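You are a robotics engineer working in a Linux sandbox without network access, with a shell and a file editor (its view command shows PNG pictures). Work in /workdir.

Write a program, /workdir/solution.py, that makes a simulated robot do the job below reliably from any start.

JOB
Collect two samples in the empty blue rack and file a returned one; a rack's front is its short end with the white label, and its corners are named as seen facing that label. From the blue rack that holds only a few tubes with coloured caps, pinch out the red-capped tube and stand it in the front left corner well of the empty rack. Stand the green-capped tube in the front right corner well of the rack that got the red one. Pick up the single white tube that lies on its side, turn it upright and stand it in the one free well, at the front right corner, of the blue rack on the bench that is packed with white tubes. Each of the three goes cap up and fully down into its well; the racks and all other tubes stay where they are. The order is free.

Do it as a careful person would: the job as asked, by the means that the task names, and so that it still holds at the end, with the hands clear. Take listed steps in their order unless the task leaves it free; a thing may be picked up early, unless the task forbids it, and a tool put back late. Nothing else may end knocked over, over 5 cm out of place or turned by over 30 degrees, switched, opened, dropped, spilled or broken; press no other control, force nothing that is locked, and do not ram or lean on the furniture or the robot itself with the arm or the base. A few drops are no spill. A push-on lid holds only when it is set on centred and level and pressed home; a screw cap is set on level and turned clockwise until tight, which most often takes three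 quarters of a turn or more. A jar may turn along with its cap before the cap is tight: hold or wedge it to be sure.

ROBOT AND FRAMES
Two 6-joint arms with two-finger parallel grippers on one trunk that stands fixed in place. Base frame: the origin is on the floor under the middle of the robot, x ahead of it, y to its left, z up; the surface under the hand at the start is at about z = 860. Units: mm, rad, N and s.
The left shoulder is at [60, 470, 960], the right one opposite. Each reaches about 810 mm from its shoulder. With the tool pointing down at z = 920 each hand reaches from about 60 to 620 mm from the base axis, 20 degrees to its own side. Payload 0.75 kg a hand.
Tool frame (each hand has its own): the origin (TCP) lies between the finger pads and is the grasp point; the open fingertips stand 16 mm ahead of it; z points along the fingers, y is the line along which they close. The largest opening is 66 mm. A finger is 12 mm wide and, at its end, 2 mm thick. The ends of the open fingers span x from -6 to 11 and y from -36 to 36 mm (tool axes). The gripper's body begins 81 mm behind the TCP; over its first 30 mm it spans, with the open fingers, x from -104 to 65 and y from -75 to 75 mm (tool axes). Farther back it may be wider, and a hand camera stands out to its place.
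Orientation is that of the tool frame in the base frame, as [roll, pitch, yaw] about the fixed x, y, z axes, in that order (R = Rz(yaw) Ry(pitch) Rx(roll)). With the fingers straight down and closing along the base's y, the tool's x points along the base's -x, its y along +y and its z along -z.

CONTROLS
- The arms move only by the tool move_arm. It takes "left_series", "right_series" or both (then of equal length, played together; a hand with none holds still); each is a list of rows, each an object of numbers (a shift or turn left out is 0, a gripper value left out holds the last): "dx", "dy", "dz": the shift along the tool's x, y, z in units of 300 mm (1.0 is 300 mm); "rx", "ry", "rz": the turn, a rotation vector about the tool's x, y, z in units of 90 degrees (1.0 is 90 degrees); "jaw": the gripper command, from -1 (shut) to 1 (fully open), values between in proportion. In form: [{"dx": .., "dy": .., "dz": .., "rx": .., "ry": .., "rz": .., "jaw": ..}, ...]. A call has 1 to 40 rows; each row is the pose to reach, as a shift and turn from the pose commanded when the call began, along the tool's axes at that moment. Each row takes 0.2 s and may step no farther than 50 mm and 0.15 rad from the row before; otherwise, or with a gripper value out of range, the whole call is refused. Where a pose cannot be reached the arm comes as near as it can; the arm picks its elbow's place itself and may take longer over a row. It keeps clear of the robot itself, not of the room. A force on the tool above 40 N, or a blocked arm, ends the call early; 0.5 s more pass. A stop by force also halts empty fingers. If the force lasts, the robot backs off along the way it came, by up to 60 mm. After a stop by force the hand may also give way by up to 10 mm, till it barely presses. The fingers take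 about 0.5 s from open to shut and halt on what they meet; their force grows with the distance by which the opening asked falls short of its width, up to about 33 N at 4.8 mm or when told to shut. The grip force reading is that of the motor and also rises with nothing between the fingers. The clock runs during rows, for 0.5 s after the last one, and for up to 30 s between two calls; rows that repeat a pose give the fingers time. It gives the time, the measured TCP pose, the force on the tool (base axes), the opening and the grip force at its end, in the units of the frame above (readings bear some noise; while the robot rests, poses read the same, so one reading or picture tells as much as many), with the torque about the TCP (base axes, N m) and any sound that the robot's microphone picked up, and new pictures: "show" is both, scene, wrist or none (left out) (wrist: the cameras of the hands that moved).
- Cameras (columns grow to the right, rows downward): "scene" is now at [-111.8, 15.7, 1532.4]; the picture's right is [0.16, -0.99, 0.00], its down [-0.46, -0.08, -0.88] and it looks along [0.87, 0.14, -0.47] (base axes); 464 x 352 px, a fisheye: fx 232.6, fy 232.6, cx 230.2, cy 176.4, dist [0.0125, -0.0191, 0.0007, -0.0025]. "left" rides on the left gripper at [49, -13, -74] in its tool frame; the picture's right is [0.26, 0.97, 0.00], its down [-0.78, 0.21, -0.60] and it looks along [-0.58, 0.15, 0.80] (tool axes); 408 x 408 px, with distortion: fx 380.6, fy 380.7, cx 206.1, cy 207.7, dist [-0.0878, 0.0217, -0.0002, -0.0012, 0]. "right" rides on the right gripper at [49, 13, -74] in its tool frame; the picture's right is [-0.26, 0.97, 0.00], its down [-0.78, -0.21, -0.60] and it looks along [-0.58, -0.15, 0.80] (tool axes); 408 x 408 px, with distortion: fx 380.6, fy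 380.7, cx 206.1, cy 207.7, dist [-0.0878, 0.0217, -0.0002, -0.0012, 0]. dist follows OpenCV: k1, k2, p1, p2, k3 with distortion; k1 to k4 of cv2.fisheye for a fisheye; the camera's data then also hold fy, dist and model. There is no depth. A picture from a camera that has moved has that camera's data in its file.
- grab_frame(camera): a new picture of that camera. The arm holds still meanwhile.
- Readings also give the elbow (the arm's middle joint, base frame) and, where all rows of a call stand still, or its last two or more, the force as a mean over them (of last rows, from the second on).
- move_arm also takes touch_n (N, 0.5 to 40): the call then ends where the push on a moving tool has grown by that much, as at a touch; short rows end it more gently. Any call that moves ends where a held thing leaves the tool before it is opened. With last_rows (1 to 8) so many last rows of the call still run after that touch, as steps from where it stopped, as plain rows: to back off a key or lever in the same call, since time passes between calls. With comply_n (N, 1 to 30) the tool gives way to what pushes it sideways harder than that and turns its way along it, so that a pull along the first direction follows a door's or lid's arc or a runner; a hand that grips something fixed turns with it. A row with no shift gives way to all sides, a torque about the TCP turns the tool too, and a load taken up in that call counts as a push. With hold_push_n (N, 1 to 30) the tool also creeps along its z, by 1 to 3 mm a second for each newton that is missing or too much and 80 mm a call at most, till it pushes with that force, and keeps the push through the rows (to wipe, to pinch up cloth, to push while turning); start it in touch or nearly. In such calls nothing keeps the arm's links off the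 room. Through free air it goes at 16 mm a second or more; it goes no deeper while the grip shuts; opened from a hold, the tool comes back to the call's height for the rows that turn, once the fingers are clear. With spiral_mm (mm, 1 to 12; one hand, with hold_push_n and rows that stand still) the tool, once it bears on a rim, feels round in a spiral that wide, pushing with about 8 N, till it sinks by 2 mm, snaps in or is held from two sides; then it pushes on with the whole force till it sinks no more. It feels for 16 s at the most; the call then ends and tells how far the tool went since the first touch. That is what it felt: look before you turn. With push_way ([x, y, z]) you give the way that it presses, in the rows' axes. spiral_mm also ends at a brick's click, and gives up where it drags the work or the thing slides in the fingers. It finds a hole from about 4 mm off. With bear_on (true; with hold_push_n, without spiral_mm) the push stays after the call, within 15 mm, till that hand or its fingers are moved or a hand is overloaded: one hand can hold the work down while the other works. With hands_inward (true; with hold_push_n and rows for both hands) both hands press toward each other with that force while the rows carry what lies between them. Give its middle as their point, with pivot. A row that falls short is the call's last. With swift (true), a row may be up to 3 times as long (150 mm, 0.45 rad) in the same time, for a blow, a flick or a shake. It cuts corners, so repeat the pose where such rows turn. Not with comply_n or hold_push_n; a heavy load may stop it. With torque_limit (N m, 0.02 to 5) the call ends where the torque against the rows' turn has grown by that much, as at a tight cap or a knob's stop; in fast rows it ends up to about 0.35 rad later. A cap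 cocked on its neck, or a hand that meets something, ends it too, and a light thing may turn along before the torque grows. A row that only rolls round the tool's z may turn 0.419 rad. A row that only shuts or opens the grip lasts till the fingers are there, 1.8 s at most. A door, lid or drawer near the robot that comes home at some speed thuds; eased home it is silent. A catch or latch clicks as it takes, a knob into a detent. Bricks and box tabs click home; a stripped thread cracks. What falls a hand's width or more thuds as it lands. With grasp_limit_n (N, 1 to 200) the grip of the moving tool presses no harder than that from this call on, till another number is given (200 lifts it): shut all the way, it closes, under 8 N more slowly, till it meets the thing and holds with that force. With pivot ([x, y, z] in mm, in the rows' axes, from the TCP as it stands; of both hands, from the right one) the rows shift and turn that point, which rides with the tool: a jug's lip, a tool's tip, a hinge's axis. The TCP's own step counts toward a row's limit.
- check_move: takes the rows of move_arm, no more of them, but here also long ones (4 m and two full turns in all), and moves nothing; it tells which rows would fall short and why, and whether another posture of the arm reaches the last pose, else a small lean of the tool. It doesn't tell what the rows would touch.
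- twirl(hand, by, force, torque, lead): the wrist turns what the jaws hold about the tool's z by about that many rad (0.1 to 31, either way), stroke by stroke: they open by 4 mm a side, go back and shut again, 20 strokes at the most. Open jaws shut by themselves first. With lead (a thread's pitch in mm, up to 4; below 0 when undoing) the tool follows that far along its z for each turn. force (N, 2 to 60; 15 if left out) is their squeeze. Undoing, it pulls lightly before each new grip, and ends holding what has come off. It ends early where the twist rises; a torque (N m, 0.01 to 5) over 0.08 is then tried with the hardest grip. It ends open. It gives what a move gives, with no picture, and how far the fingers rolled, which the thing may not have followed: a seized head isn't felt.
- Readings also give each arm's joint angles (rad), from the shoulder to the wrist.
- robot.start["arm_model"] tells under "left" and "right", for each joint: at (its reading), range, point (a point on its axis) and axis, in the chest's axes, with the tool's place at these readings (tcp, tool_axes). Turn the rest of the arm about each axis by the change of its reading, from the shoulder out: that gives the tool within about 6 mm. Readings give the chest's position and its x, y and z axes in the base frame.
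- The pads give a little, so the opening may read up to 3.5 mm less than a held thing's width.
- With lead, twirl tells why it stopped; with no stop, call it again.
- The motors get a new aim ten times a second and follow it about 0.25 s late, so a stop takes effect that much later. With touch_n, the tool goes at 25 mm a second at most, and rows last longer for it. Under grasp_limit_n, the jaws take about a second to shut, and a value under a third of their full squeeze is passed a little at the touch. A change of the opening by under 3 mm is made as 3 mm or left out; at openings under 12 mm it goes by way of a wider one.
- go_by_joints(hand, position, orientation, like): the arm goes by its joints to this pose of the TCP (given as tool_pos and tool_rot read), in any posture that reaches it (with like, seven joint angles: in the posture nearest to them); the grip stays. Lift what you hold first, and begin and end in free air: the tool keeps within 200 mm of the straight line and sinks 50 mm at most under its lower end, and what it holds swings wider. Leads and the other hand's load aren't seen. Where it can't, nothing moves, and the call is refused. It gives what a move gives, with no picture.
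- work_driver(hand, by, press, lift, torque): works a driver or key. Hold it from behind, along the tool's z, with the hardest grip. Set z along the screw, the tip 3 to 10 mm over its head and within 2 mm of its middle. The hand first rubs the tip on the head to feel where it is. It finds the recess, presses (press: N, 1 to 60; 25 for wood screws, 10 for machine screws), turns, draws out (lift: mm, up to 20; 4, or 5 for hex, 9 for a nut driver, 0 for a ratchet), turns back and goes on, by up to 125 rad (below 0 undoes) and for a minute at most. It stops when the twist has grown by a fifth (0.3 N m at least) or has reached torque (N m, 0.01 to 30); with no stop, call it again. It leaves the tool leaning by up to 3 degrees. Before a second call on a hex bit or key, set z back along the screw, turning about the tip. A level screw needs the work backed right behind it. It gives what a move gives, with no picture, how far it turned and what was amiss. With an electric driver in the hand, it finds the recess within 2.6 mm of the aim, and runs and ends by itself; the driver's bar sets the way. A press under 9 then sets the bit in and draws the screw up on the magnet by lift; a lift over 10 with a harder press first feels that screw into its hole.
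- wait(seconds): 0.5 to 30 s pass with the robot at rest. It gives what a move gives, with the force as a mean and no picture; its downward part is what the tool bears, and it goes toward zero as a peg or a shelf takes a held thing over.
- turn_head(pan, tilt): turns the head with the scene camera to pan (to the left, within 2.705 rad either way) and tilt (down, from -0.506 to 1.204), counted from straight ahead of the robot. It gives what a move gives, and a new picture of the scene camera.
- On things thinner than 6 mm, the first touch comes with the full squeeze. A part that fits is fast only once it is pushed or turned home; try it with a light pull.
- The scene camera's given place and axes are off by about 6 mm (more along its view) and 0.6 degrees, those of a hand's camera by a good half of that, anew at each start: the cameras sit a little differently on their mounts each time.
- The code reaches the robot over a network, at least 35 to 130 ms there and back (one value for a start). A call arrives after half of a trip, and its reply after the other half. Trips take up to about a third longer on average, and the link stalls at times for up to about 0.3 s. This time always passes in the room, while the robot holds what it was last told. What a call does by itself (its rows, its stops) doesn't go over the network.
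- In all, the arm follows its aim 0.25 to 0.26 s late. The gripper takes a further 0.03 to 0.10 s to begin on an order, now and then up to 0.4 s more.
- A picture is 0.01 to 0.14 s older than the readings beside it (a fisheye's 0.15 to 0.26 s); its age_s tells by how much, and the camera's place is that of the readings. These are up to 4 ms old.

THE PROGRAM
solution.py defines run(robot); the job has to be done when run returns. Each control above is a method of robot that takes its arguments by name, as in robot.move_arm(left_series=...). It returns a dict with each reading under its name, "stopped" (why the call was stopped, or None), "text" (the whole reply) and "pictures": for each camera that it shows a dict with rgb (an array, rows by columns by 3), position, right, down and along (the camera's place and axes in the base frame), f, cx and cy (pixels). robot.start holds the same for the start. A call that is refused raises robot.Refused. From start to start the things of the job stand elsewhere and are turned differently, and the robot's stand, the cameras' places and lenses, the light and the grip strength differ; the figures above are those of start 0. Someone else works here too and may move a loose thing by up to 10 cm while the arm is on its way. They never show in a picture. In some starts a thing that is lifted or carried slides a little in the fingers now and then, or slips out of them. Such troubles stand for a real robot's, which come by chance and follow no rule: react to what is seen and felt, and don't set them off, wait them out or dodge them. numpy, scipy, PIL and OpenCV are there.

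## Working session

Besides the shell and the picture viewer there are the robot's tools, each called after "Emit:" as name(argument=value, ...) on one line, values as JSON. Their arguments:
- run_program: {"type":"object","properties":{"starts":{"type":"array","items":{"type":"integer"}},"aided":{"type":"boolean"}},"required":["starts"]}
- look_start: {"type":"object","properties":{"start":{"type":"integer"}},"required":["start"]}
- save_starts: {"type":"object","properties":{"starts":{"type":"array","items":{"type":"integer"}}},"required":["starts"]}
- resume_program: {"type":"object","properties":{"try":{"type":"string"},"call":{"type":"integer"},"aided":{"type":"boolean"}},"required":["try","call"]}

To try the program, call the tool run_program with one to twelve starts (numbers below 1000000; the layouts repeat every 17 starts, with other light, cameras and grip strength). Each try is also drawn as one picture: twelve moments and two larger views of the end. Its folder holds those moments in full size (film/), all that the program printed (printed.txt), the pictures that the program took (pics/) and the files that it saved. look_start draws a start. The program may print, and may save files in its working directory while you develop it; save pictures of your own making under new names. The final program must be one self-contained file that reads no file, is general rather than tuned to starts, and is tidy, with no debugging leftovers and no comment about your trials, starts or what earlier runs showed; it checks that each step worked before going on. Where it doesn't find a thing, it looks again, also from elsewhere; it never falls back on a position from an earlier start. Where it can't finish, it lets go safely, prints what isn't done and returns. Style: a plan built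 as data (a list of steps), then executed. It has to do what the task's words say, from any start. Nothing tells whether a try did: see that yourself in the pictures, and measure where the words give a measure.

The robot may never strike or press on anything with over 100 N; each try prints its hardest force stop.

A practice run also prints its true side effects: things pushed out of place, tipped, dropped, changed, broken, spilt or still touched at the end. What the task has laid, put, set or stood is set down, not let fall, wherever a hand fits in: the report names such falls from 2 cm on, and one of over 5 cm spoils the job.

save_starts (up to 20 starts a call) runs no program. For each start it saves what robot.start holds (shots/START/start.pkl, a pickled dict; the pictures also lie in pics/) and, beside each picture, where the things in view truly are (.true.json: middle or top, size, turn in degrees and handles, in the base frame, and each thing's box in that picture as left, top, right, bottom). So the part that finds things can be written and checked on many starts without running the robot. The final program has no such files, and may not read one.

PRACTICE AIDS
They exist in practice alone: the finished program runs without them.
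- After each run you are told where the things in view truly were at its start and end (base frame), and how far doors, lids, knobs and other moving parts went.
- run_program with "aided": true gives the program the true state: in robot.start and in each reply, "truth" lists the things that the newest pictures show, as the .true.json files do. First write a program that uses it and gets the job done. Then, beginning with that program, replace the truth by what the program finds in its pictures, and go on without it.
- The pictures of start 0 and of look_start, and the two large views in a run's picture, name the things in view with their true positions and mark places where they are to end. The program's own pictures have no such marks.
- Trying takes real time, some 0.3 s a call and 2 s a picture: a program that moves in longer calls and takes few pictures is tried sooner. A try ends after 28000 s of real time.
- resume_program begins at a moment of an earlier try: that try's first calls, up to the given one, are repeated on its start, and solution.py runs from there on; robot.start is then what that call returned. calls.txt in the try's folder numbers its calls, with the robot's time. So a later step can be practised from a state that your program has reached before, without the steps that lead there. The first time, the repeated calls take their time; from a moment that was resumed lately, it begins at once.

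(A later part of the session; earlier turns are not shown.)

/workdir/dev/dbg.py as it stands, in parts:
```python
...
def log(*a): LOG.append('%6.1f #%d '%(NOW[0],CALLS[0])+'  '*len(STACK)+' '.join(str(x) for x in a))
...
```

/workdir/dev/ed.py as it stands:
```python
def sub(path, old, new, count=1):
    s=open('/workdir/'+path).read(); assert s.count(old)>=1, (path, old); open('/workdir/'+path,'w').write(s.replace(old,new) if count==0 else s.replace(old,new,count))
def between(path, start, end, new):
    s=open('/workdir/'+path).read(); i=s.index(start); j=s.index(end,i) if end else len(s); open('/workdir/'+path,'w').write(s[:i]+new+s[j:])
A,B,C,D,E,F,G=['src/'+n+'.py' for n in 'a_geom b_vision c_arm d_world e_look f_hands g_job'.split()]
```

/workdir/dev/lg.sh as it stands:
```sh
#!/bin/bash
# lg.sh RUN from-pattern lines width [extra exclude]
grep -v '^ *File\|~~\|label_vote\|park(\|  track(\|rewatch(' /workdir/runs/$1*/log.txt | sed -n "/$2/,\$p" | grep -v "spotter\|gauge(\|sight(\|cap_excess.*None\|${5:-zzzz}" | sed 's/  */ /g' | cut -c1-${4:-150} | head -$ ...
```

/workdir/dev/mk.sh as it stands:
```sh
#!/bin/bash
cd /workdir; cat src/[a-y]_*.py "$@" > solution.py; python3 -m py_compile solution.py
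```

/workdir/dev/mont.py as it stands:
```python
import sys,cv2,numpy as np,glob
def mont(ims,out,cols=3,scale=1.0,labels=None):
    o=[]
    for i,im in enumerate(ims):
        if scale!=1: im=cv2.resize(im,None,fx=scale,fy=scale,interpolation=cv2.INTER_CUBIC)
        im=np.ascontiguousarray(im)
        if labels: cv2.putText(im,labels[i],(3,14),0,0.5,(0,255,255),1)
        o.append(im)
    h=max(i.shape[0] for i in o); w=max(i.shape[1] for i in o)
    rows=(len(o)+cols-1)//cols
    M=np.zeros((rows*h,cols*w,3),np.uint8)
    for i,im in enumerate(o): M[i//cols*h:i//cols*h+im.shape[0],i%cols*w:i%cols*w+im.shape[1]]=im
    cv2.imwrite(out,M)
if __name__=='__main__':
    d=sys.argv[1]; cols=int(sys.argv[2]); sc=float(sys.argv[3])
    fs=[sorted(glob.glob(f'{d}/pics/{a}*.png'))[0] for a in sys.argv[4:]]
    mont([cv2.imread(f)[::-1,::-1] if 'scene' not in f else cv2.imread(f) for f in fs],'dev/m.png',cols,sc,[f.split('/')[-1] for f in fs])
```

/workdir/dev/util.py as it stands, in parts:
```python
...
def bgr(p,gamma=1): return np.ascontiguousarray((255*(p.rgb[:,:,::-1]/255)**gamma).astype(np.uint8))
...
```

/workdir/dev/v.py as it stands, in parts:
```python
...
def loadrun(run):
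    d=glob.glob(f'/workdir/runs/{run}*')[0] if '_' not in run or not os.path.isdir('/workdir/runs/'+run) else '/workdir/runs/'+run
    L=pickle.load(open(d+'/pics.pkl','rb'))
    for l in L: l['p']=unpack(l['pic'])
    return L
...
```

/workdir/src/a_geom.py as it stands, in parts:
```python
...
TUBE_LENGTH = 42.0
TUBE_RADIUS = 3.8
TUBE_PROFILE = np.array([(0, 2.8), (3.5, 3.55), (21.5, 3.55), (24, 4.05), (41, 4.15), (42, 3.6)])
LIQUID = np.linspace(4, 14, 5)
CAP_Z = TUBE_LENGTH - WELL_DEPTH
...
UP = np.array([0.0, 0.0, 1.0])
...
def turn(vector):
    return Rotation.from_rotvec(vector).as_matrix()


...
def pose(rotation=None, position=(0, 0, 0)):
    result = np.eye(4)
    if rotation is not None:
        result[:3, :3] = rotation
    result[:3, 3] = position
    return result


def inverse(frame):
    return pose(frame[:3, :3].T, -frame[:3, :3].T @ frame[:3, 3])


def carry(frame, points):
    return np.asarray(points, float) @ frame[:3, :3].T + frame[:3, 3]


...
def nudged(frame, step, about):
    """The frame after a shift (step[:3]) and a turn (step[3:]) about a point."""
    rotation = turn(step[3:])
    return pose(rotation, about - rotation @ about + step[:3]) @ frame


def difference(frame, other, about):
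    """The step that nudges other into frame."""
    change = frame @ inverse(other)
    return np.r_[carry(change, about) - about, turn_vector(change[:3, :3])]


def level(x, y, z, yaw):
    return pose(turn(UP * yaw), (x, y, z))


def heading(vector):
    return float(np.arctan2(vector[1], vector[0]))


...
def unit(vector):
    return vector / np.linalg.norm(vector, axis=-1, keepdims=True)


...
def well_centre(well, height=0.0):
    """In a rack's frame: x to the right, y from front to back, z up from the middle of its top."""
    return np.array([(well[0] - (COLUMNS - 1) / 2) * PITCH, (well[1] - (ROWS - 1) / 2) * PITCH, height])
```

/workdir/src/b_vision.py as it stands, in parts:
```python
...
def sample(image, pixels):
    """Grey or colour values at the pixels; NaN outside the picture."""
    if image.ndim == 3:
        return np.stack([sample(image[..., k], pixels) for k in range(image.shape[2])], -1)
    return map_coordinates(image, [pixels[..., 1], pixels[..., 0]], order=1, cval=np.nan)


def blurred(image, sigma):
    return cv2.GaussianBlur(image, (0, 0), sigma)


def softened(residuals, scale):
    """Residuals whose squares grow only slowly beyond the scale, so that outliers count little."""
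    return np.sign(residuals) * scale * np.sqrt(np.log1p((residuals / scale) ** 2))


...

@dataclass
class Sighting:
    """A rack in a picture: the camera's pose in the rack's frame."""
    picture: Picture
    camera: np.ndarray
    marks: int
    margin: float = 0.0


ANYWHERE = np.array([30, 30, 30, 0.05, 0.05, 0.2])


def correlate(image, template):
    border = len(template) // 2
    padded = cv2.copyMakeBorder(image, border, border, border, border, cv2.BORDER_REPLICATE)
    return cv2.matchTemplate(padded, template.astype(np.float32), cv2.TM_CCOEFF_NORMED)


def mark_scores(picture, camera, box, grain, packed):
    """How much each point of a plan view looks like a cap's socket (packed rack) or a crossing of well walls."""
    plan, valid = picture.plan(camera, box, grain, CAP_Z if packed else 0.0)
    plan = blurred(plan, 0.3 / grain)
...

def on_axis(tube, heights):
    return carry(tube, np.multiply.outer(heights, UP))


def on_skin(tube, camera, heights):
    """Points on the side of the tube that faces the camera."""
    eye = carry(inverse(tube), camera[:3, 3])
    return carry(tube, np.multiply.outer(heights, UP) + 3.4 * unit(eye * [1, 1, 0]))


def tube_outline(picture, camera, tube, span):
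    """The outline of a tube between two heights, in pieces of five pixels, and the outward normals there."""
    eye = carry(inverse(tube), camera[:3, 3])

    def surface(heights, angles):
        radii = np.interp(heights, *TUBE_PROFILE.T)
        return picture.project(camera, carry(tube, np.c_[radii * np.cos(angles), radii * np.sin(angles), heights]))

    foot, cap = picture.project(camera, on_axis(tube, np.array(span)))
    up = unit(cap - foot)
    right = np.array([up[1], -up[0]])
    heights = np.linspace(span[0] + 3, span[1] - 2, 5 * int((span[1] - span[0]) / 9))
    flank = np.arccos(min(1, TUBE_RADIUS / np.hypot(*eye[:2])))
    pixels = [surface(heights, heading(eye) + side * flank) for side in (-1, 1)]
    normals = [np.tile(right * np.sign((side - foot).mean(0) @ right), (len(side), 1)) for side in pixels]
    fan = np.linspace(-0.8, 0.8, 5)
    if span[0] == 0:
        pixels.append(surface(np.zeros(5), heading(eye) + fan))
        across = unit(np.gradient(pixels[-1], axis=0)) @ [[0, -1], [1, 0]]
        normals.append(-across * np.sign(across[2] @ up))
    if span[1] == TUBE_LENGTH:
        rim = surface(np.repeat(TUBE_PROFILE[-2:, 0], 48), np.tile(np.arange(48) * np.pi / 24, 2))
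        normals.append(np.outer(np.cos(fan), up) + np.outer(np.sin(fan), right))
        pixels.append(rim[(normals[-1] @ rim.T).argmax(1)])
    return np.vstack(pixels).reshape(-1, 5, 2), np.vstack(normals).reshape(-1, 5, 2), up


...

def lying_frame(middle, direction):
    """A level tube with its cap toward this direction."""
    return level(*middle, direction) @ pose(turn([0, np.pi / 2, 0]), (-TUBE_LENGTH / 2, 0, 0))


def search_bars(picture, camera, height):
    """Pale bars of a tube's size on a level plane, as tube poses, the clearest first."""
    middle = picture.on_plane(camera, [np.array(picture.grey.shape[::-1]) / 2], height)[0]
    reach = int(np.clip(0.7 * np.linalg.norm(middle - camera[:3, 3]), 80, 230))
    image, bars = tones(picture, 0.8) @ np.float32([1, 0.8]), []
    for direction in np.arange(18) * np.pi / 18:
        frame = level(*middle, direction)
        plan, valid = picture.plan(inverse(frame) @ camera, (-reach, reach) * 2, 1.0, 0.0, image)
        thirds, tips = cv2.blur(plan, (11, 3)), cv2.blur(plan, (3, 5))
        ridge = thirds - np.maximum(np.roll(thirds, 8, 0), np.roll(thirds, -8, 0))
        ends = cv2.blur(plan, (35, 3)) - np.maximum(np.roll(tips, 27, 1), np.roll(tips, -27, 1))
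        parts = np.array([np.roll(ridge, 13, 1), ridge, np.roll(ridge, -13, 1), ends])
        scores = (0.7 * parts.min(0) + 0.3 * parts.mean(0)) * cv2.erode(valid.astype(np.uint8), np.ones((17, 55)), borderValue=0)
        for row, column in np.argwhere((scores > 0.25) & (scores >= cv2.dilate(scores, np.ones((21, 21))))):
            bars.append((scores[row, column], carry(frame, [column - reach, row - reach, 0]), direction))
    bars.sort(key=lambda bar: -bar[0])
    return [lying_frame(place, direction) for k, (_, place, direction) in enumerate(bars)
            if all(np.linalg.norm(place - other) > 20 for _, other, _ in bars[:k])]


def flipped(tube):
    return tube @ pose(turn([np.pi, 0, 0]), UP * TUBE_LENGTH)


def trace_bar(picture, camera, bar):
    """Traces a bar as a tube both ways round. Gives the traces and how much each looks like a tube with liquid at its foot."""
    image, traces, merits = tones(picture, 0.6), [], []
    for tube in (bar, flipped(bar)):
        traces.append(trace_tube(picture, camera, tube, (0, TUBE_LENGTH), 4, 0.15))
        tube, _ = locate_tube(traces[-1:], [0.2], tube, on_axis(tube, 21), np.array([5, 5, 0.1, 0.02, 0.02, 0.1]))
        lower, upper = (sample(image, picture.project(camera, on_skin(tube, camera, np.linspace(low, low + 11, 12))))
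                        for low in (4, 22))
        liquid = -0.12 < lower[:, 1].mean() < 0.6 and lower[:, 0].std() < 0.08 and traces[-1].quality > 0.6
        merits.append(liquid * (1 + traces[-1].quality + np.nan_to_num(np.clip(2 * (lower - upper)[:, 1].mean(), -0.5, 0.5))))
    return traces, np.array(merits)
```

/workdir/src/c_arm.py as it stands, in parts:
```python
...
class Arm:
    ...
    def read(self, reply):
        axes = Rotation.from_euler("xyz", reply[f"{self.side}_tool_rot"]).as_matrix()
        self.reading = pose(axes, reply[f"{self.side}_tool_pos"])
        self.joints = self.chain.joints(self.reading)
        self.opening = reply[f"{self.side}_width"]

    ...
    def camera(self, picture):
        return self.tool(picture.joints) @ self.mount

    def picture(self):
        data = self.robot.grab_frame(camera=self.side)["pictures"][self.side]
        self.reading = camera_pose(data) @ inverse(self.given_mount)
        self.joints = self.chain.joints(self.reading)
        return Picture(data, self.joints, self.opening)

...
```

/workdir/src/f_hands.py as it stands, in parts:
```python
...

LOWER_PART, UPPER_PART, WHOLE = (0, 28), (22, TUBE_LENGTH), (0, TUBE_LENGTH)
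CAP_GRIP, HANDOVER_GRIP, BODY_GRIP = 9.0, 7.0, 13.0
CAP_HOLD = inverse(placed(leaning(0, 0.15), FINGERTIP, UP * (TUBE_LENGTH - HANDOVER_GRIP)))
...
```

```bash
cd /workdir && dev/lg.sh 022_start3 'pick_standing(' 52 170 'track_rack\|creep\|trace\|insert(\|gauge'; echo ...; dev/lg.sh 022_start3 'fetch(,green' 12 170 'creep'; echo ...; dev/lg.sh 022_start3 'hand_over(' 60 170 'creep\|gauge\|refind\|study'
```

```text
 66.6 #50 pick_standing(,red,rack1,(0,0),(rack0,(0,0)))
 74.8 #56 descend 19:0.6,-0.4,-0.6 13:-0.2,0.6,0.4 Fz6 
 78.7 #61 descend 7:-0.1,0.0,0.2 2:-0.4,-0.3,-0.6 -4:0.2,-0.4,0.3 -9:0.7,-0.5,0.2 Fz7 
 80.1 #62 grip 7.0 32.6 P([24.6 0. 41.4] z[-0.61 -0. -0.79]) joints [-0.77 0.84 1.05 0.08 0.62 -0.09]
 80.1 #63 TRUTH red capped tube [520. 32. 881.] -> [521. 32. 888.]
 91.9 #71 locate misfit 2.5 foot moved [ 0.7 0.8 -0.8] axis [-0. -0.1 -0. ]
 100.9 #78 descend 34:0.0,0.5,-0.6 28:-0.1,0.0,0.5 23:0.0,-0.2,-0.5 17:-0.0,-0.2,-0.3 12:0.6,-0.2,0.6 Fz5 
 100.9 #80 locate misfit 1.8 foot moved [-0.4 -0.3 -0.4] axis [ 0.7 0.7 -0. ]
 105.3 #85 descend 8:0.1,-0.3,-0.1 5:0.1,-0.5,1.0 2:0.6,-0.2,0.2 -2:1.8,0.3,2.7 -2:2.8,0.0,2.7 Fz10 BLOCKED
 105.3 #85 insert RAISED Trouble("the tube landed on the well's rim")
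 111.8 #92 locate misfit 5.0 foot moved [ 0. -1.1 -0.5] axis [13.5 22. -3.2]
 111.8 #92 insert RAISED Trouble('the cameras disagree about the tube')
 116.1 #97 locate misfit 0.6 foot moved [ 0.2 -0.3 -0. ] axis [-1.2 -0.2 -0. ]
 125.1 #104 descend 34:0.2,0.8,-0.0 28:0.3,-1.4,-0.2 23:-0.6,-1.0,-0.8 17:-0.0,-0.0,1.3 12:0.7,0.1,-0.6 Fz7 
 125.1 #106 locate misfit 3.0 foot moved [-0.3 -0.4 0.1] axis [ 1.7 1.6 -0. ]
 129.6 #111 descend 8:0.4,-0.9,0.9 5:-0.0,0.0,-0.1 2:-0.1,0.1,0.7 -2:1.7,0.1,2.8 -2:3.2,-0.0,2.8 Fz11 BLOCKED
 129.6 #111 insert RAISED Trouble("the tube landed on the well's rim")
 129.6 #112 TRUTH empty rack well a1 [431. -47. 862.] -> [430. -44. 862.]
 129.6 #112 TRUTH empty rack well h1 [450. 13. 862.] -> [449. 16. 862.]
 135.0 #118 locate misfit 0.4 foot moved [-0.3 -0.4 -0.2] axis [0.9 1.4 0. ]
 144.1 #125 descend 34:-0.5,-0.3,1.1 28:0.9,-0.0,0.1 23:0.1,-0.1,-1.6 17:0.4,-0.0,1.1 12:-0.3,0.1,-0.2 Fz6 
 144.1 #127 locate misfit 0.7 foot moved [-0.2 -0.1 -0.1] axis [ 0.3 0.4 -0. ]
 148.5 #132 descend 8:-0.2,-0.8,1.1 5:-0.2,0.1,-0.7 2:-0.3,0.3,0.7 -2:2.0,0.2,2.6 -2:3.6,0.1,2.5 Fz12 BLOCKED
 148.5 #132 insert RAISED Trouble("the tube landed on the well's rim")
 155.0 #139 locate misfit 2.0 foot moved [ 0.1 -0.3 0.1] axis [ 3.2 5.1 -0.1]
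 163.9 #146 descend 34:0.1,-0.5,-0.2 28:0.0,-0.8,0.7 23:-0.0,-0.8,0.0 17:0.3,-0.4,1.2 12:-0.1,0.0,-1.7 Fz7 
 163.9 #148 locate misfit 5.3 foot moved [-0.1 0.6 -0.3] axis [-1.7 -3.4 -0.1]
 163.9 #148 insert RAISED Trouble('the tube has slid in the fingers')
 173.9 #156 locate misfit 0.5 foot moved [-0.2 0.3 -0.1] axis [-2.1 -6.4 -0.3]
 183.0 #163 descend 34:-0.3,0.1,-0.5 28:-0.2,-0.2,-0.2 23:-0.3,-0.0,-0.3 17:-0.2,0.4,0.8 12:0.6,-0.3,0.4 Fz6 
 183.0 #165 locate misfit 4.3 foot moved [-0.6 -0.7 -0.6] axis [ 1.6 2.6 -0.1]
 187.7 #170 descend 8:1.0,-0.9,0.6 5:0.6,0.0,-0.6 2:0.4,0.2,0.2 -2:0.0,-0.2,0.8 -6:0.5,-0.3,-0.0 Fz6 
 188.6 #172 TRUTH empty tube rack [393. -2. 872.] -> [392. 1. 872.]
 189.6 #173 TRUTH red capped tube [430. -44. 888.] -> [431. -44. 883.]
 190.5 #173 descend -11:-0.2,-0.4,-0.2 -16:0.1,-0.3,0.2 -22:0.1,-0.0,0.1 Fz5 
 194.3 #177 seating(,red,rack0,(0,0))
 203.0 #182 cap_excess(S(pic54 n76 m6.9),(0,0)) -> 0.33
 203.0 #182 seating -> 0.33
 203.0 #182 fetch(,green,rack0,(7,0))
 203.0 #182 find_lying(,green,[400. 0. 860.],0)
 203.0 #182 pick_standing(,green,rack1,(7,0),(rack0,(7,0)))
 210.9 #188 descend 19:0.1,-1.2,-0.0 13:0.1,-0.7,-0.4 Fz6 
 210.9 #189 pick_standing RAISED Trouble('the green cap is not where it was')
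 210.9 #189 fetch RAISED Trouble('the green cap is not where it was')
 212.9 #191 refind(,rack1)
 212.9 #191 study(,rack1)
 227.0 #200 study -> True
 227.0 #200 seating(,green,rack0,(7,0))
 236.0 #206 fetch(,green,rack0,(7,0))
 236.0 #206 find_lying(,green,[569.6 -7.9 885. ],0)
 236.0 #206 pick_standing(,green,rack1,(7,0),(rack0,(7,0)))
 247.9 #213 descend 19:0.6,1.1,-0.9 13:-1.1,1.1,-0.4 Fz6 
...
 203.0 #182 fetch(,green,rack0,(7,0))
 203.0 #182 find_lying(,green,[400. 0. 860.],0)
 203.0 #182 pick_standing(,green,rack1,(7,0),(rack0,(7,0)))
 206.6 #184 track_rack S(pic55 n56 m0.0) [-0. -0.4 -1. 5. -3.7 1.6]
 210.9 #188 descend 19:0.1,-1.2,-0.0 13:0.1,-0.7,-0.4 Fz6 
 210.9 #189 track_rack S(pic56 n49 m0.0) [ 0.2 -0.3 -0.3 -0.3 -0.9 -0.5]
 210.9 #189 pick_standing RAISED Trouble('the green cap is not where it was')
 210.9 #189 fetch RAISED Trouble('the green cap is not where it was')
 212.9 #191 refind(,rack1)
 212.9 #191 study(,rack1)
 227.0 #200 study -> True
 227.0 #200 seating(,green,rack0,(7,0))
...
 804.6 #597 hand_over(,left,right)
 804.6 #597 meeting(,left,right) -> (P([379.9 127.5 966.8] z[-0.72 -0.54 -0.45]),P([360.9 103.4 990.4] z[ 0.35 0.59 -0.72]))
 816.3 #602 trace T(pic201 q1.00) shift px [ 2. -5.4]
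 817.5 #604 trace T(pic202 q0.92) shift px [-1.5 -0.5]
 818.8 #606 trace T(pic203 q1.00) shift px [ 0.2 -4.3]
 819.6 #607 locate misfit 3.2 foot moved [-0.8 1.9 -2.6] axis [ 4. -0.4 1. ]
 826.2 #613 grip 6.7 32.9 P([11.6 0. 50.4] z[-0.18 -0. -0.98]) joints [ 1.09 0.76 0.95 -0. 0.64 0.16]
 834.5 #616 insert(,right,rack2P,(7,0),0)
 841.8 #620 track_rack S(pic205 n80 m0.0) [ 0.3 0.1 0.5 0.8 -1.4 0.2]
 841.8 #621 track_rack S(pic206 n26 m0.0) [ 0.5 0.6 0.3 -0.3 5.7 1.5]
 841.8 #621 trace T(pic206 q0.89) shift px [0.4 0.6]
 841.8 #621 trace T(pic205 q0.89) shift px [ 2.2 -0.5]
 841.8 #621 locate misfit 2.5 foot moved [-0.6 1. -1.2] axis [ 0.7 -2.6 -0. ]
 850.7 #628 descend 34:0.0,0.2,-0.7 28:0.2,0.1,0.8 23:0.0,0.2,-0.1 17:0.5,-0.0,-0.1 12:0.9,0.0,-0.3 Fz8 
 850.7 #629 track_rack S(pic207 n72 m0.0) [-6.5 -0.1 1.8 0.7 -3.9 -2.3]
 850.7 #629 insert RAISED Trouble('the rack has been moved')
 861.5 #639 cap_excess(S(pic211 n91 m13.6),(0,11)) -> -0.10
 884.2 #648 insert(,right,rack2P,(7,0),0.40)
 891.0 #652 track_rack S(pic217 n77 m0.0) [ 0.4 0.3 1. 1.3 -2.6 0. ]
 891.0 #653 track_rack S(pic218 n26 m0.0) [ 0.1 0.6 0.1 -0.3 6.1 2.6]
 891.0 #653 trace T(pic218 q0.86) shift px [ 0.9 -0.9]
 891.0 #653 trace T(pic217 q1.00) shift px [0.4 0.3]
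 891.0 #653 locate misfit 1.9 foot moved [-0.2 -0.2 0.1] axis [ 1.8 5.1 -0.2]
 899.5 #660 descend 34:0.2,-0.4,-0.9 28:-0.5,-0.2,-0.4 23:0.0,-0.3,-0.1 17:1.1,-0.5,1.3 12:0.6,-0.5,-0.8 Fz7 
 899.5 #661 track_rack S(pic219 n56 m0.0) [-7.4 -9.4 5.2 1. -7.6 -1.8]
 899.5 #661 insert RAISED Trouble('the rack has been moved')
 905.9 #667 surprise 18.3 right rack2P [ 0. -27.3 -0.2 3.9 -1.6 2.3]
 907.6 #669 surprise 15.0 left rack2P [ 0.3 26.7 0.1 -4.6 1.4 -3.7]
 910.0 #671 cap_excess(S(pic223 n91 m14.0),(0,11)) -> 0.04
 910.0 #671 insert(,right,rack2P,(7,0),-0.40)
 914.0 #675 track_rack S(pic225 n88 m0.0) [ 0.2 -0.2 1.3 -0.5 -2.6 -1.1]
 914.0 #676 track_rack S(pic226 n25 m0.0) [ 0.1 0.5 0.2 -1.6 4.7 4. ]
 914.0 #676 trace T(pic226 q0.89) shift px [-0.9 -2.9]
 914.0 #676 trace T(pic225 q0.91) shift px [ 2.1 -1.9]
 914.0 #676 locate misfit 3.1 foot moved [ 0.1 0.8 -2.7] axis [ 0.8 -8.8 -0.4]
 922.6 #683 descend 34:-0.3,-0.5,1.0 28:0.6,-0.8,-0.9 23:0.3,-0.8,-0.9 17:0.4,-0.4,0.9 12:0.0,-0.0,-0.1 Fz7 
 922.6 #684 track_rack S(pic227 n68 m0.0) [-7.8 -7.8 4.6 3.7 -6.7 0.8]
 922.6 #684 insert RAISED Trouble('the rack has been moved')
 928.6 #690 surprise 17.0 right rack2P [ -0.2 -27.2 0.2 5.3 -0.8 4.4]
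 931.2 #692 surprise 14.9 left rack2P [ 0.9 27.1 0.1 -4.5 3.4 -4.8]
 933.4 #694 cap_excess(S(pic231 n89 m14.0),(0,11)) -> 0.07
 933.4 #694 insert(,right,rack2P,(7,0),0)
 937.2 #698 track_rack S(pic233 n85 m0.0) [-0.2 -0.1 -0.1 0.4 0.3 0.4]
 937.2 #699 track_rack S(pic234 n27 m0.0) [ 0.1 0.1 0. -1.9 6.1 5.1]
 937.2 #699 trace T(pic234 q0.89) shift px [ 0.8 -0.8]
 937.2 #699 trace T(pic233 q0.97) shift px [-0.5 1.1]
 937.2 #699 locate misfit 1.5 foot moved [-0. -0.6 1. ] axis [ 0.1 5.1 -0.2]
 945.7 #706 descend 34:0.8,-0.1,-0.4 28:0.4,-0.1,0.2 23:0.5,-0.1,-0.2 17:-0.1,-0.0,0.7 12:0.3,-0.3,0.2 Fz7 
 945.7 #707 track_rack S(pic235 n75 m0.0) [-0.8 -0.7 0.2 0.2 0.5 -1. ]
 945.7 #708 track_rack S(pic236 n27 m0.0) [ 0.4 0.2 -0.1 1. -0.8 -1.2]
 945.7 #708 trace T(pic236 q0.83) shift px [-0.1 -1.7]
 945.7 #708 locate misfit 1.9 foot moved [ 0.2 -0.3 -0.2] axis [-1.2 -0.1 -0. ]
 950.4 #713 descend 8:-0.8,-0.4,-0.4 5:-0.1,-0.2,0.0 2:0.4,-0.2,-0.4 -2:0.4,-0.2,0.2 -6:-0.1,-0.2,-0.0 Fz8 
 952.3 #715 descend -11:0.1,-0.3,0.1 -17:0.3,-0.0,0.4 Fz7 
 952.3 #716 track_rack S(pic237 n60 m0.0) [ 0.1 -0.3 1.1 0.7 0.9 6.7]
 952.3 #717 TRUTH stray tube [ 371. -200. 890.] -> [ 370. -201. 883.]
 955.9 #719 seating(,white,rack2P,(7,0))
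 957.1 #721 cap_excess(S(pic238 n96 m15.8),(7,0)) -> -0.29
 957.1 #721 seating -> -0.29
 957.1 #721 seating(,red,rack0,(0,0))
```

```bash
cd /workdir && python3 dev/v.py 022_start3 8 0.8 25,27,30,33,43,45,205,217,26,28,31,46,206,226,201,202 t && cp dev/m.png dev/m2.png && python3 dev/v.py 022_start3 4 0.8 55,56,30,207
```

```text
(no output)
```

View /workdir/dev/m2.png

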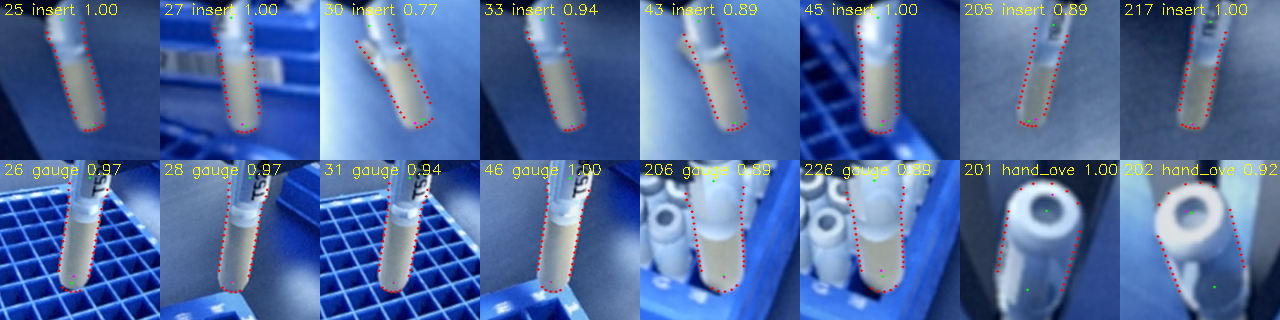

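View /workdir/dev/m.png

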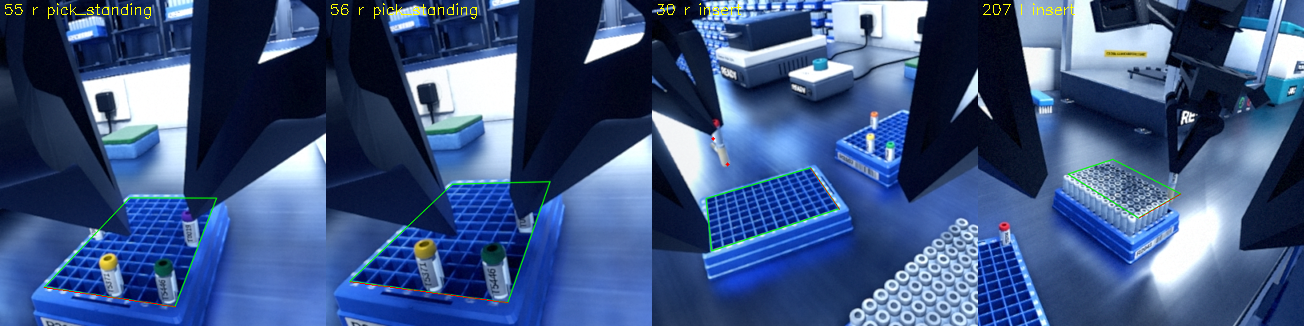

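```bash
cd /workdir && cp -r src dev/src_022
python3 - <<'EOF'
exec(open('/workdir/dev/ed.py').read())
between(B,'@dataclass\nclass Trace:','def on_axis(','''@dataclass
class View:
    """A picture of a tube: the heights between which it shows, and how far off the camera's place may be (mm)."""
    picture: Picture
    camera: np.ndarray
    span: tuple
    slack: float = 0.3

    def project(self, points):
        return self.picture.project(self.camera, points)

    def scale(self, point):
        """Pixels to the millimetre."""
        return self.picture.matrix[0, 0] / carry(inverse(self.camera), point)[2]

    def ends(self, tube):
        """The pixels of the two ends of the part that shows, first the one that is a true end of the tube."""
        return self.project(on_axis(tube, np.array(self.span[::-1] if self.span[0] else self.span, float)))


''')
between(B,'def tube_outline(','def lying_frame(','''def tube_outline(view, tube):
    """The outline of a tube in pieces of five pixels, and the outward normals there."""
    eye, (low, high) = carry(inverse(tube), view.camera[:3, 3]), view.span

    def surface(heights, angles):
        radii = np.interp(heights, *TUBE_PROFILE.T)
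        return view.project(carry(tube, np.c_[radii * np.cos(angles), radii * np.sin(angles), heights]))

    foot, cap = view.project(on_axis(tube, np.array(view.span)))
    up = unit(cap - foot)
    right = np.array([up[1], -up[0]])
    heights = np.linspace(low + 3, high - 2, 5 * int((high - low) / 9))
    flank = np.arccos(min(1, TUBE_RADIUS / np.hypot(*eye[:2])))
    pixels = [surface(heights, heading(eye) + side * flank) for side in (-1, 1)]
    normals = [np.tile(right * np.sign((side - foot).mean(0) @ right), (len(side), 1)) for side in pixels]
    if low == 0:
        pixels.append(surface(np.zeros(5), heading(eye) + np.linspace(-0.8, 0.8, 5)))
        across = unit(np.gradient(pixels[-1], axis=0)) @ [[0, -1], [1, 0]]
        normals.append(-across * np.sign(across[2] @ up))
    if high == TUBE_LENGTH:
        fan = np.linspace(-1.1, 1.1, 10) if low else np.linspace(-0.8, 0.8, 5)
        rim = surface(np.repeat(TUBE_PROFILE[-2:, 0], 48), np.tile(np.arange(48) * np.pi / 24, 2))
        normals.append(np.outer(np.cos(fan), up) + np.outer(np.sin(fan), right))
        pixels.append(rim[(normals[-1] @ rim.T).argmax(1)])
    return np.vstack(pixels).reshape(-1, 5, 2), np.vstack(normals).reshape(-1, 5, 2)


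def tones(picture, sigma):
    """Brightness, warmth (red against blue) and tint (red or green against blue), all on a log scale."""
    red, green, blue = np.moveaxis(np.log(blurred(picture.rgb, sigma) + 15), -1, 0)
    return np.dstack([0.45 * (red + green) + 0.1 * blue, red - blue, np.maximum(red, green) - blue])


def tube_scores(view, image, tube, shifts):
    """How well a tube stands out in a picture's tones after each of these shifts along its own axes."""
    middle = on_axis(tube, np.mean(view.span))
    offsets = view.project(middle + shifts @ tube[:3, :3].T) - view.project(middle)

    def probe(points):
        maps = (points.reshape(-1, 2) + offsets[:, None]).astype(np.float32)
        seen = cv2.remap(image, maps, None, cv2.INTER_LINEAR, borderMode=cv2.BORDER_REPLICATE)
        return seen.reshape(len(shifts), *points.shape[:-1], 3)

    pixels, normals = tube_outline(view, tube)
    seen = probe(pixels[..., None, :] + normals[..., None, :] * view.scale(middle) * np.array([[-2.3], [-0.9], [0.9], [2.3]]))
    brighter, _, tinted = np.moveaxis((seen[..., :2, :] - seen[..., 2:, :]).mean((2, 3)), -1, 0)
    scores = np.log1p(np.maximum(np.maximum(brighter, -0.6 * brighter) + 1.5 * tinted, 0) / 0.15).mean(1)
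    if view.span[0] == 0:
        scores += 2.5 * probe(view.project(on_skin(tube, view.camera, LIQUID)))[..., 1].min(1)
    return scores


def seek_tube(views, guess, pivot, spread):
    """The pose near the guess at which the tube stands out best in all views."""
    grids = [stride * np.arange(-int(2.2 * each / stride), int(2.2 * each / stride) + 1)
             for each, stride in zip(spread, (0.8, 0.8, 1.0, 0.06, 0.06, 1.0))]
    shifts, options = np.array(list(product(*grids[:3]))), []
    images = [tones(view.picture, max(0.6, 0.35 * view.scale(on_axis(guess, pivot)))) for view in views]
    for swing in product(*grids[3:]):
        tube = guess @ nudged(np.eye(4), np.r_[0, 0, 0, swing], UP * pivot)
        scores = sum(tube_scores(view, image, tube, shifts) for view, image in zip(views, images))
        scores -= 0.04 * (((shifts / spread[:3]) ** 2).sum(1) + ((swing / spread[3:]) ** 2).sum())
        options.append((scores.max(), tube @ pose(None, shifts[scores.argmax()])))
    return max(options, key=lambda option: option[0])[1]


def trace_tube(view, tube):
    """Fits a tube's outline, whose width may give a little, to the nearest edges in a picture.
    Gives the share of it that fits and the pixels of its ends."""
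    pixels, normals = (each.reshape(-1, 2) for each in tube_outline(view, tube))
    middle, scale = pixels.mean(0), view.scale(on_axis(tube, np.mean(view.span)))
    image, step = np.log(blurred(view.picture.rgb, 0.6) + 40), np.zeros(4)

    def moved(points, step):
        return (points - middle) @ turn(UP * step[2])[:2, :2] + middle + scale * step[:2]

    def errors(step):
        return ((edges - moved(pixels, step)) * ways).sum(1) - step[3]

    def residuals(step):
        return np.r_[softened(errors(step) * found / 0.4, 1.2), step / [1.5, 1.5, 0.03, 0.5]]

    for window in (max(2.0, 1.3 * scale), max(2.0, 1.0 * scale), max(1.5, 0.5 * scale)):
        offsets = np.linspace(-window, window, 25)
        ways = moved(pixels + normals, step) - moved(pixels, step)
        across = (moved(pixels, step) + step[3] * ways)[:, None] + offsets[:, None] * ways[:, None]
        change = sample(image, across + 0.7 * ways[:, None]) - sample(image, across - 0.7 * ways[:, None])
        slope = np.nan_to_num(np.linalg.norm(change, axis=2))
        best = (slope * np.exp(-0.3 * (offsets / window) ** 2)).argmax(1)
        found = (slope.max(1) > 0.05) & (best > 0) & (best < len(offsets) - 1)
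        edges = across[np.arange(len(best)), best]
        step = least_squares(residuals, step, x_scale=[1, 1, 0.05, 1], method="lm").x
    return float(np.mean(found & (np.abs(errors(step)) < max(0.7, 0.25 * scale)))), moved(view.ends(tube), step)


def measure_tube(views, guess, pivot, spread):
    """The pose of a tube that is within a spread of the guess: shifts along its own axes, and turns about them at the
    height of the pivot. Also gives for each view the share of the outline that fits, 0 where the view disagrees."""
    spread = np.array(spread, float)
    start = seek_tube(views, guess, pivot, spread)
    traces = [trace_tube(view, start) for view in views]

    def posed(step):
        return guess @ nudged(np.eye(4), step, UP * pivot)

    def misfits(step):
        tube, errors = posed(step), []
        for view, (quality, ends) in zip(views, traces):
            along = unit(ends[1] - ends[0])
            (across, lengthwise), (far, _) = (view.ends(tube) - ends) @ [[along[1], along[0]], [-along[0], along[1]]]
            error = np.array([across, lengthwise, far - across]) / view.scale(on_axis(tube, np.mean(view.span)))
            errors.append(error / [view.slack, view.slack + 0.4, 0.5] * (quality > 0.5))
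        return np.array(errors)

    step = least_squares(lambda step: np.r_[softened(misfits(step).ravel(), 2.0), step / spread],
                         difference(inverse(guess) @ start, np.eye(4), UP * pivot), x_scale=spread, method="lm").x
    return posed(step), np.array([quality for quality, _ in traces]) * (np.abs(misfits(step)).max(1) < 4)


''')
sub(B,"image, bars = tones(picture, 0.8) @ np.float32([1, 0.8]), []","image, bars = tones(picture, 0.8) @ np.float32([1, 0.8, 0]), []")
between(B,'def trace_bar(',None,'''def bar_merits(view, bar):
    """How much a bar looks like a tube with liquid at its foot, taken as it is and the other way round."""
    image, merits = tones(view.picture, 0.6), []
    for guess in (bar, flipped(bar)):
        tube, (quality,) = measure_tube([view], guess, 21, (0.1, 1.8, 1.8, 0.06, 0.01, 0.01))
        lower, upper = (sample(image, view.project(on_skin(tube, view.camera, np.linspace(low, low + 11, 12))))
                        for low in (4, 22))
        liquid = -0.12 < lower[:, 1].mean() < 0.6 and lower[:, 0].std() < 0.08 and quality > 0.6
        merits.append(liquid * (1 + quality + np.nan_to_num(np.clip(2 * (lower - upper)[:, 1].mean(), -0.5, 0.5))))
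    return np.array(merits)


''')
sub(A,"LIQUID =","LOWER_PART, UPPER_PART, WHOLE = (0, 28), (22, TUBE_LENGTH), (0, TUBE_LENGTH)\nLIQUID =")
sub(F,"LOWER_PART, UPPER_PART, WHOLE = (0, 28), (22, TUBE_LENGTH), (0, TUBE_LENGTH)\n","")
EOF
head -12 dev/util.py; cat > dev/t30.py <<'EOF'
import sys; R=sys.argv[1:]; sys.argv=sys.argv[:1]
exec(open('/workdir/dev/v.py').read())
import time
np.set_printoptions(suppress=True,precision=2,linewidth=200)
def crop(view,tube,size=130):
    px=tube_outline(view,tube)[0].reshape(-1,2); c=px.mean(0); half=max(22,np.abs(px-c).max()*1.3); k=size/2/half
    Mx=np.array([[k,0,size/2-k*c[0]],[0,k,size/2-k*c[1]]]); a=cv2.warpAffine(bgr(view.picture,0.8),Mx,(size,size),flags=cv2.INTER_CUBIC)
    for w in px: cv2.circle(a,tuple(np.round((Mx@[*w,1])*8).astype(int)),5,(0,0,255),-1,cv2.LINE_AA,3)
    return a[::-1,::-1]
ims=[];lab=[];E=[]
for run in R:
    L=loadrun(run); known={}
    for i,l in enumerate(L):
        for t in l['truth']: known[t['name']]=t
        if l['tag']=='gauge' and l['traces'] and L[i-1]['traces'] and L[i-1]['side']!=l['side'] and l['held'] is not None:
            packed=l['racks'][-1]['packed']
            held=[t for n,t in known.items() if n in('red capped tube','green capped tube','stray tube') and t['centre'][2]>890 and any(u['name']==n for u in l['truth'])]
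            if packed: t=known['full rack well h1']; fr=level(*t['top'][:2],885,np.radians(t['yaw']))@pose(None,-well_centre((7,0)))
            else:
                a,h=known['empty rack well a1'],known['empty rack well h1']; m=(np.array(a['top'])+h['top'])/2
                fr=level(*m[:2],885,np.radians(a['yaw']))@pose(None,[0,49.5,0])
            c=carry(inverse(fr),held[0]['centre']); hh=21 if held[0]['name'][0]=='s' else 19
            V=[View(k['p'],k['traces'][-1]['camera'],LOWER_PART,s) for k,s in ((l,0.2),(L[i-1],0.3))]
            g=l['traces'][-1]['tube'].copy(); ty=(V[0].camera@inverse(l['mount']))[:3,1]; x=unit(np.cross(ty,g[:3,2])); g[:3,0]=x; g[:3,1]=np.cross(g[:3,2],x)
            t0=time.time(); tube,q=measure_tube(V,g,35,(2,0.5,3.5,0.025,0.13,0.01)); dt=time.time()-t0
            eye=V[0].camera[:3,3]; ax=turn(UP*heading(tube[:3,3]-eye)); e=(on_axis(tube,hh)-c)@ax; E.append(e)
            print(run[-7:],i,held[0]['name'][:3],'z %.0f'%tube[2,3],'q',q,'est-true',e,'moved',(tube[:3,3]-g[:3,3])@ax,'tilt %.1f/%d'%(np.degrees(np.arccos(tube[2,2])),held[0]['tilt']))
            if q.min()<0.8: ims+=[crop(v,tube) for v in V]; lab+=['%d %.2f'%(i,x) for x in q]
        if l['tag']=='hand_over' and L[i-1]['tag']!='hand_over':
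            V=[View(k['p'],k['traces'][-1]['camera'],UPPER_PART,0.8) for k in L[i:i+3]]; g=l['traces'][-1]['tube']
            t0=time.time(); tube,q=measure_tube(V,g,13,(2.2,2.2,4,0.06,0.09,0.01)); print('HO',i,q,on_axis(tube,42)-on_axis(g,42),tube[:3,2]-g[:3,2],'%.1fs'%(time.time()-t0))
            ims+=[crop(v,tube) for v in V]; lab+=['%d %.2f'%(i,x) for x in q]
print(np.mean(E,0),np.std(E,0),dt)
mont(ims,'/workdir/dev/m.png',10,1,lab)
EOF
dev/mk.sh; python3 dev/t30.py 017 022_start2 022_start3
```

```text
import sys,os,json,pickle,glob,time
sys.path.insert(0,'/workdir/dev')
from mont import mont
for f in sorted(glob.glob('/workdir/src/[a-y]_*.py')): exec(compile(open(f).read(),f,'exec'))
np.set_printoptions(suppress=True,precision=2,linewidth=200)
def mkpic(r,side):
    M=pose(Rotation.from_euler('xyz',r[side+'_tool_rot']).as_matrix(),r[side+'_tool_pos'])
    return Picture(r['pictures'][side],M,np.delete(r[side+'_joint angles'],2),r[side+'_width'])
def bgr(p,gamma=1): return np.ascontiguousarray((255*(p.rgb[:,:,::-1]/255)**gamma).astype(np.uint8))
def draw_rack(a,p,cam,col=(0,255,0),h=0):
    P=p.project(cam,np.array([[-36,-54,h],[36,-54,h],[36,54,h],[-36,54,h]]))
    cv2.polylines(a,[np.round(P*8).astype(np.int32)],True,col,1,cv2.LINE_AA,3); cv2.line(a,tuple(P[0].astype(int)),tuple(P[1].astype(int)),(0,0,255),1)
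017 23 red z 39 q [0.77 0.94] est-true [-0.18  0.27 -0.39] moved [ 0.3  -0.08  0.88] tilt 0.4/1
017 25 red z 6 q [0.71 1.  ] est-true [ 0.07  0.33 -0.53] moved [-0.06  0.03 -0.  ] tilt 0.3/0
017 28 red z 37 q [0.8  0.91] est-true [ 0.46 -0.05  0.08] moved [0.35 0.52 0.14] tilt 0.4/1
017 30 red z 7 q [0.86 1.  ] est-true [0.43 0.07 0.28] moved [-0.6   0.67  0.55] tilt 2.1/1
017 33 red z 37 q [0.83 1.  ] est-true [-0.01  0.2  -0.67] moved [ 1.95 -0.33 -0.67] tilt 3.0/2
017 35 red z 6 q [0.69 1.  ] est-true [-0.05  0.23  0.19] moved [0.6  0.26 0.31] tilt 0.9/1
017 38 red z 37 q [0.94 1.  ] est-true [0.23 0.07 0.96] moved [-0.48 -0.6  -0.6 ] tilt 2.4/3
017 40 red z 6 q [0.91 0.97] est-true [0.6  0.31 0.04] moved [-0.  0. -0.] tilt 0.4/0
017 46 gre z 37 q [0.97 0.89] est-true [ 0.19 -0.19 -0.25] moved [0.96 0.06 0.51] tilt 1.1/1
017 48 gre z 7 q [0.97 0.97] est-true [ 0.05 -0.03  0.4 ] moved [ 0.  0. -0.] tilt 0.5/2
017 51 gre z 37 q [0.91 0.8 ] est-true [-3.01 -0.43  1.66] moved [-1.35  0.27  1.96] tilt 5.6/0
017 53 gre z 6 q [0.97 1.  ] est-true [0.34 0.23 0.72] moved [ 1.14  0.05 -0.78] tilt 1.5/1
_start2 23 red z 38 q [0.74 1.  ] est-true [ 0.06 -0.23  0.38] moved [ 0.75 -0.03  0.65] tilt 1.0/0
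_start2 25 red z 10 q [0.69 1.  ] est-true [ 0.13  0.11 -0.65] moved [-0.43  0.34 -0.77] tilt 1.4/1
_start2 28 red z 38 q [0.71 0.97] est-true [-1.16  0.11 -0.2 ] moved [-1.14  0.24 -0.04] tilt 1.9/3
_start2 30 red z 11 q [0. 1.] est-true [-0.78 -0.36 -0.39] moved [-0.26  0.07 -0.14] tilt 0.5/0
_start2 33 red z 37 q [0.66 0.97] est-true [-0.42 -0.28 -0.77] moved [-0.05 -0.06 -0.74] tilt 0.6/1
_start2 35 red z 11 q [0.66 1.  ] est-true [-0.17 -0.57 -1.11] moved [-0.01  0.29 -0.44] tilt 0.9/1
_start2 38 red z 37 q [0.69 1.  ] est-true [-0.25  0.07  0.1 ] moved [-0.63  0.45  0.14] tilt 2.0/2
_start2 40 red z 10 q [0.74 1.  ] est-true [-0.55 -0.23 -0.86] moved [ 0.74 -0.25  0.25] tilt 0.6/0
_start2 43 red z 36 q [0.86 1.  ] est-true [-0.77  0.35 -0.6 ] moved [ 0.49 -0.25 -0.29] tilt 0.8/0
_start2 45 red z 12 q [0.86 0.94] est-true [-0.09 -0.35  0.29] moved [ 1.22 -0.24  0.58] tilt 0.8/1
_start2 48 red z 36 q [0.86 1.  ] est-true [ 0.49  0.47 -0.41] moved [ 0.05 -0.17 -0.75] tilt 0.9/1
_start2 50 red z 9 q [0.91 0.86] est-true [ 0.66 -0.69  0.33] moved [ 0.38 -0.19 -0.88] tilt 1.1/1
_start2 135 gre z 36 q [0.94 0.89] est-true [-0.08 -0.15 -0.16] moved [0.94 0.43 0.41] tilt 0.7/1
_start2 137 gre z 10 q [0.97 0.97] est-true [0.22 0.25 0.05] moved [ 0.29 -0.17 -1.13] tilt 0.9/1
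HO 159 [1.   1.   0.97] [-0.48  0.74 -5.28] [-0.02 -0.04 -0.03] 1.1s
HO 170 [1.   0.87 1.  ] [ 2.07  2.88 -2.35] [0.04 0.01 0.02] 1.1s
_start2 175 str z 40 q [0.6  0.69] est-true [-2.59 -0.64 -1.09] moved [ 7.4   1.19 -2.46] tilt 12.4/3
_start3 26 red z 35 q [0.94 1.  ] est-true [0.03 1.14 0.01] moved [-0.68  0.05 -0.48] tilt 0.7/0
_start3 28 red z 11 q [0.94 1.  ] est-true [ 0.64  1.01 -0.83] moved [ 0.73 -0.11 -0.68] tilt 0.6/0
_start3 31 red z 37 q [0.97 0.83] est-true [-0.23 -0.65  0.23] moved [ 0.67  0.27 -0.07] tilt 2.5/0
_start3 34 red z 38 q [0.97 0.94] est-true [ 0.37 -0.67 -0.34] moved [ 0.2   0.29 -0.03] tilt 0.6/0
_start3 36 red z 12 q [0.77 1.  ] est-true [ 0.76 -0.11  0.89] moved [ 0.53 -0.06  1.36] tilt 1.7/1
_start3 39 red z 37 q [0.94 0.89] est-true [ 0.1   0.61 -0.18] moved [ 0. -0. -0.] tilt 0.7/0
_start3 41 red z 11 q [1.   0.97] est-true [-0.06  1.35  0.  ] moved [ 0.44 -0.03 -0.19] tilt 1.2/0
_start3 44 red z 35 q [0.89 0.91] est-true [-0.18 -0.06  0.34] moved [0.52 0.07 0.05] tilt 1.7/1
_start3 46 red z 9 q [0.89 1.  ] est-true [-0.02  0.58 -1.35] moved [-0.67 -0.19 -1.18] tilt 3.0/4
_start3 49 red z 35 q [0.94 1.  ] est-true [-0.58  0.12 -0.15] moved [-0.25 -0.29 -0.14] tilt 4.0/4
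_start3 51 red z 11 q [1.   0.97] est-true [ 0.56  0.81 -0.97] moved [ 1.28  0.01 -1.02] tilt 3.3/0
HO 201 [1.   0.93 1.  ] [ 0.92  1.64 -2.01] [ 0.03 -0.    0.01] 1.1s
_start3 206 str z 40 q [0.91 0.94] est-true [-0.82  0.46  0.23] moved [ 1.71  0.26 -1.16] tilt 2.7/1
_start3 218 str z 41 q [0.86 1.  ] est-true [-0.72  0.8   0.5 ] moved [0. 0. 0.] tilt 0.9/2
_start3 226 str z 39 q [0.83 0.91] est-true [-1.22  0.11 -0.37] moved [ 0.23 -0.19 -2.57] tilt 2.7/2
_start3 234 str z 41 q [0.94 0.97] est-true [-0.73  1.07  0.23] moved [-0.3   0.21  0.96] tilt 2.6/4
[-0.2   0.13 -0.1 ] [0.76 0.5  0.6 ] 0.07245111465454102
```

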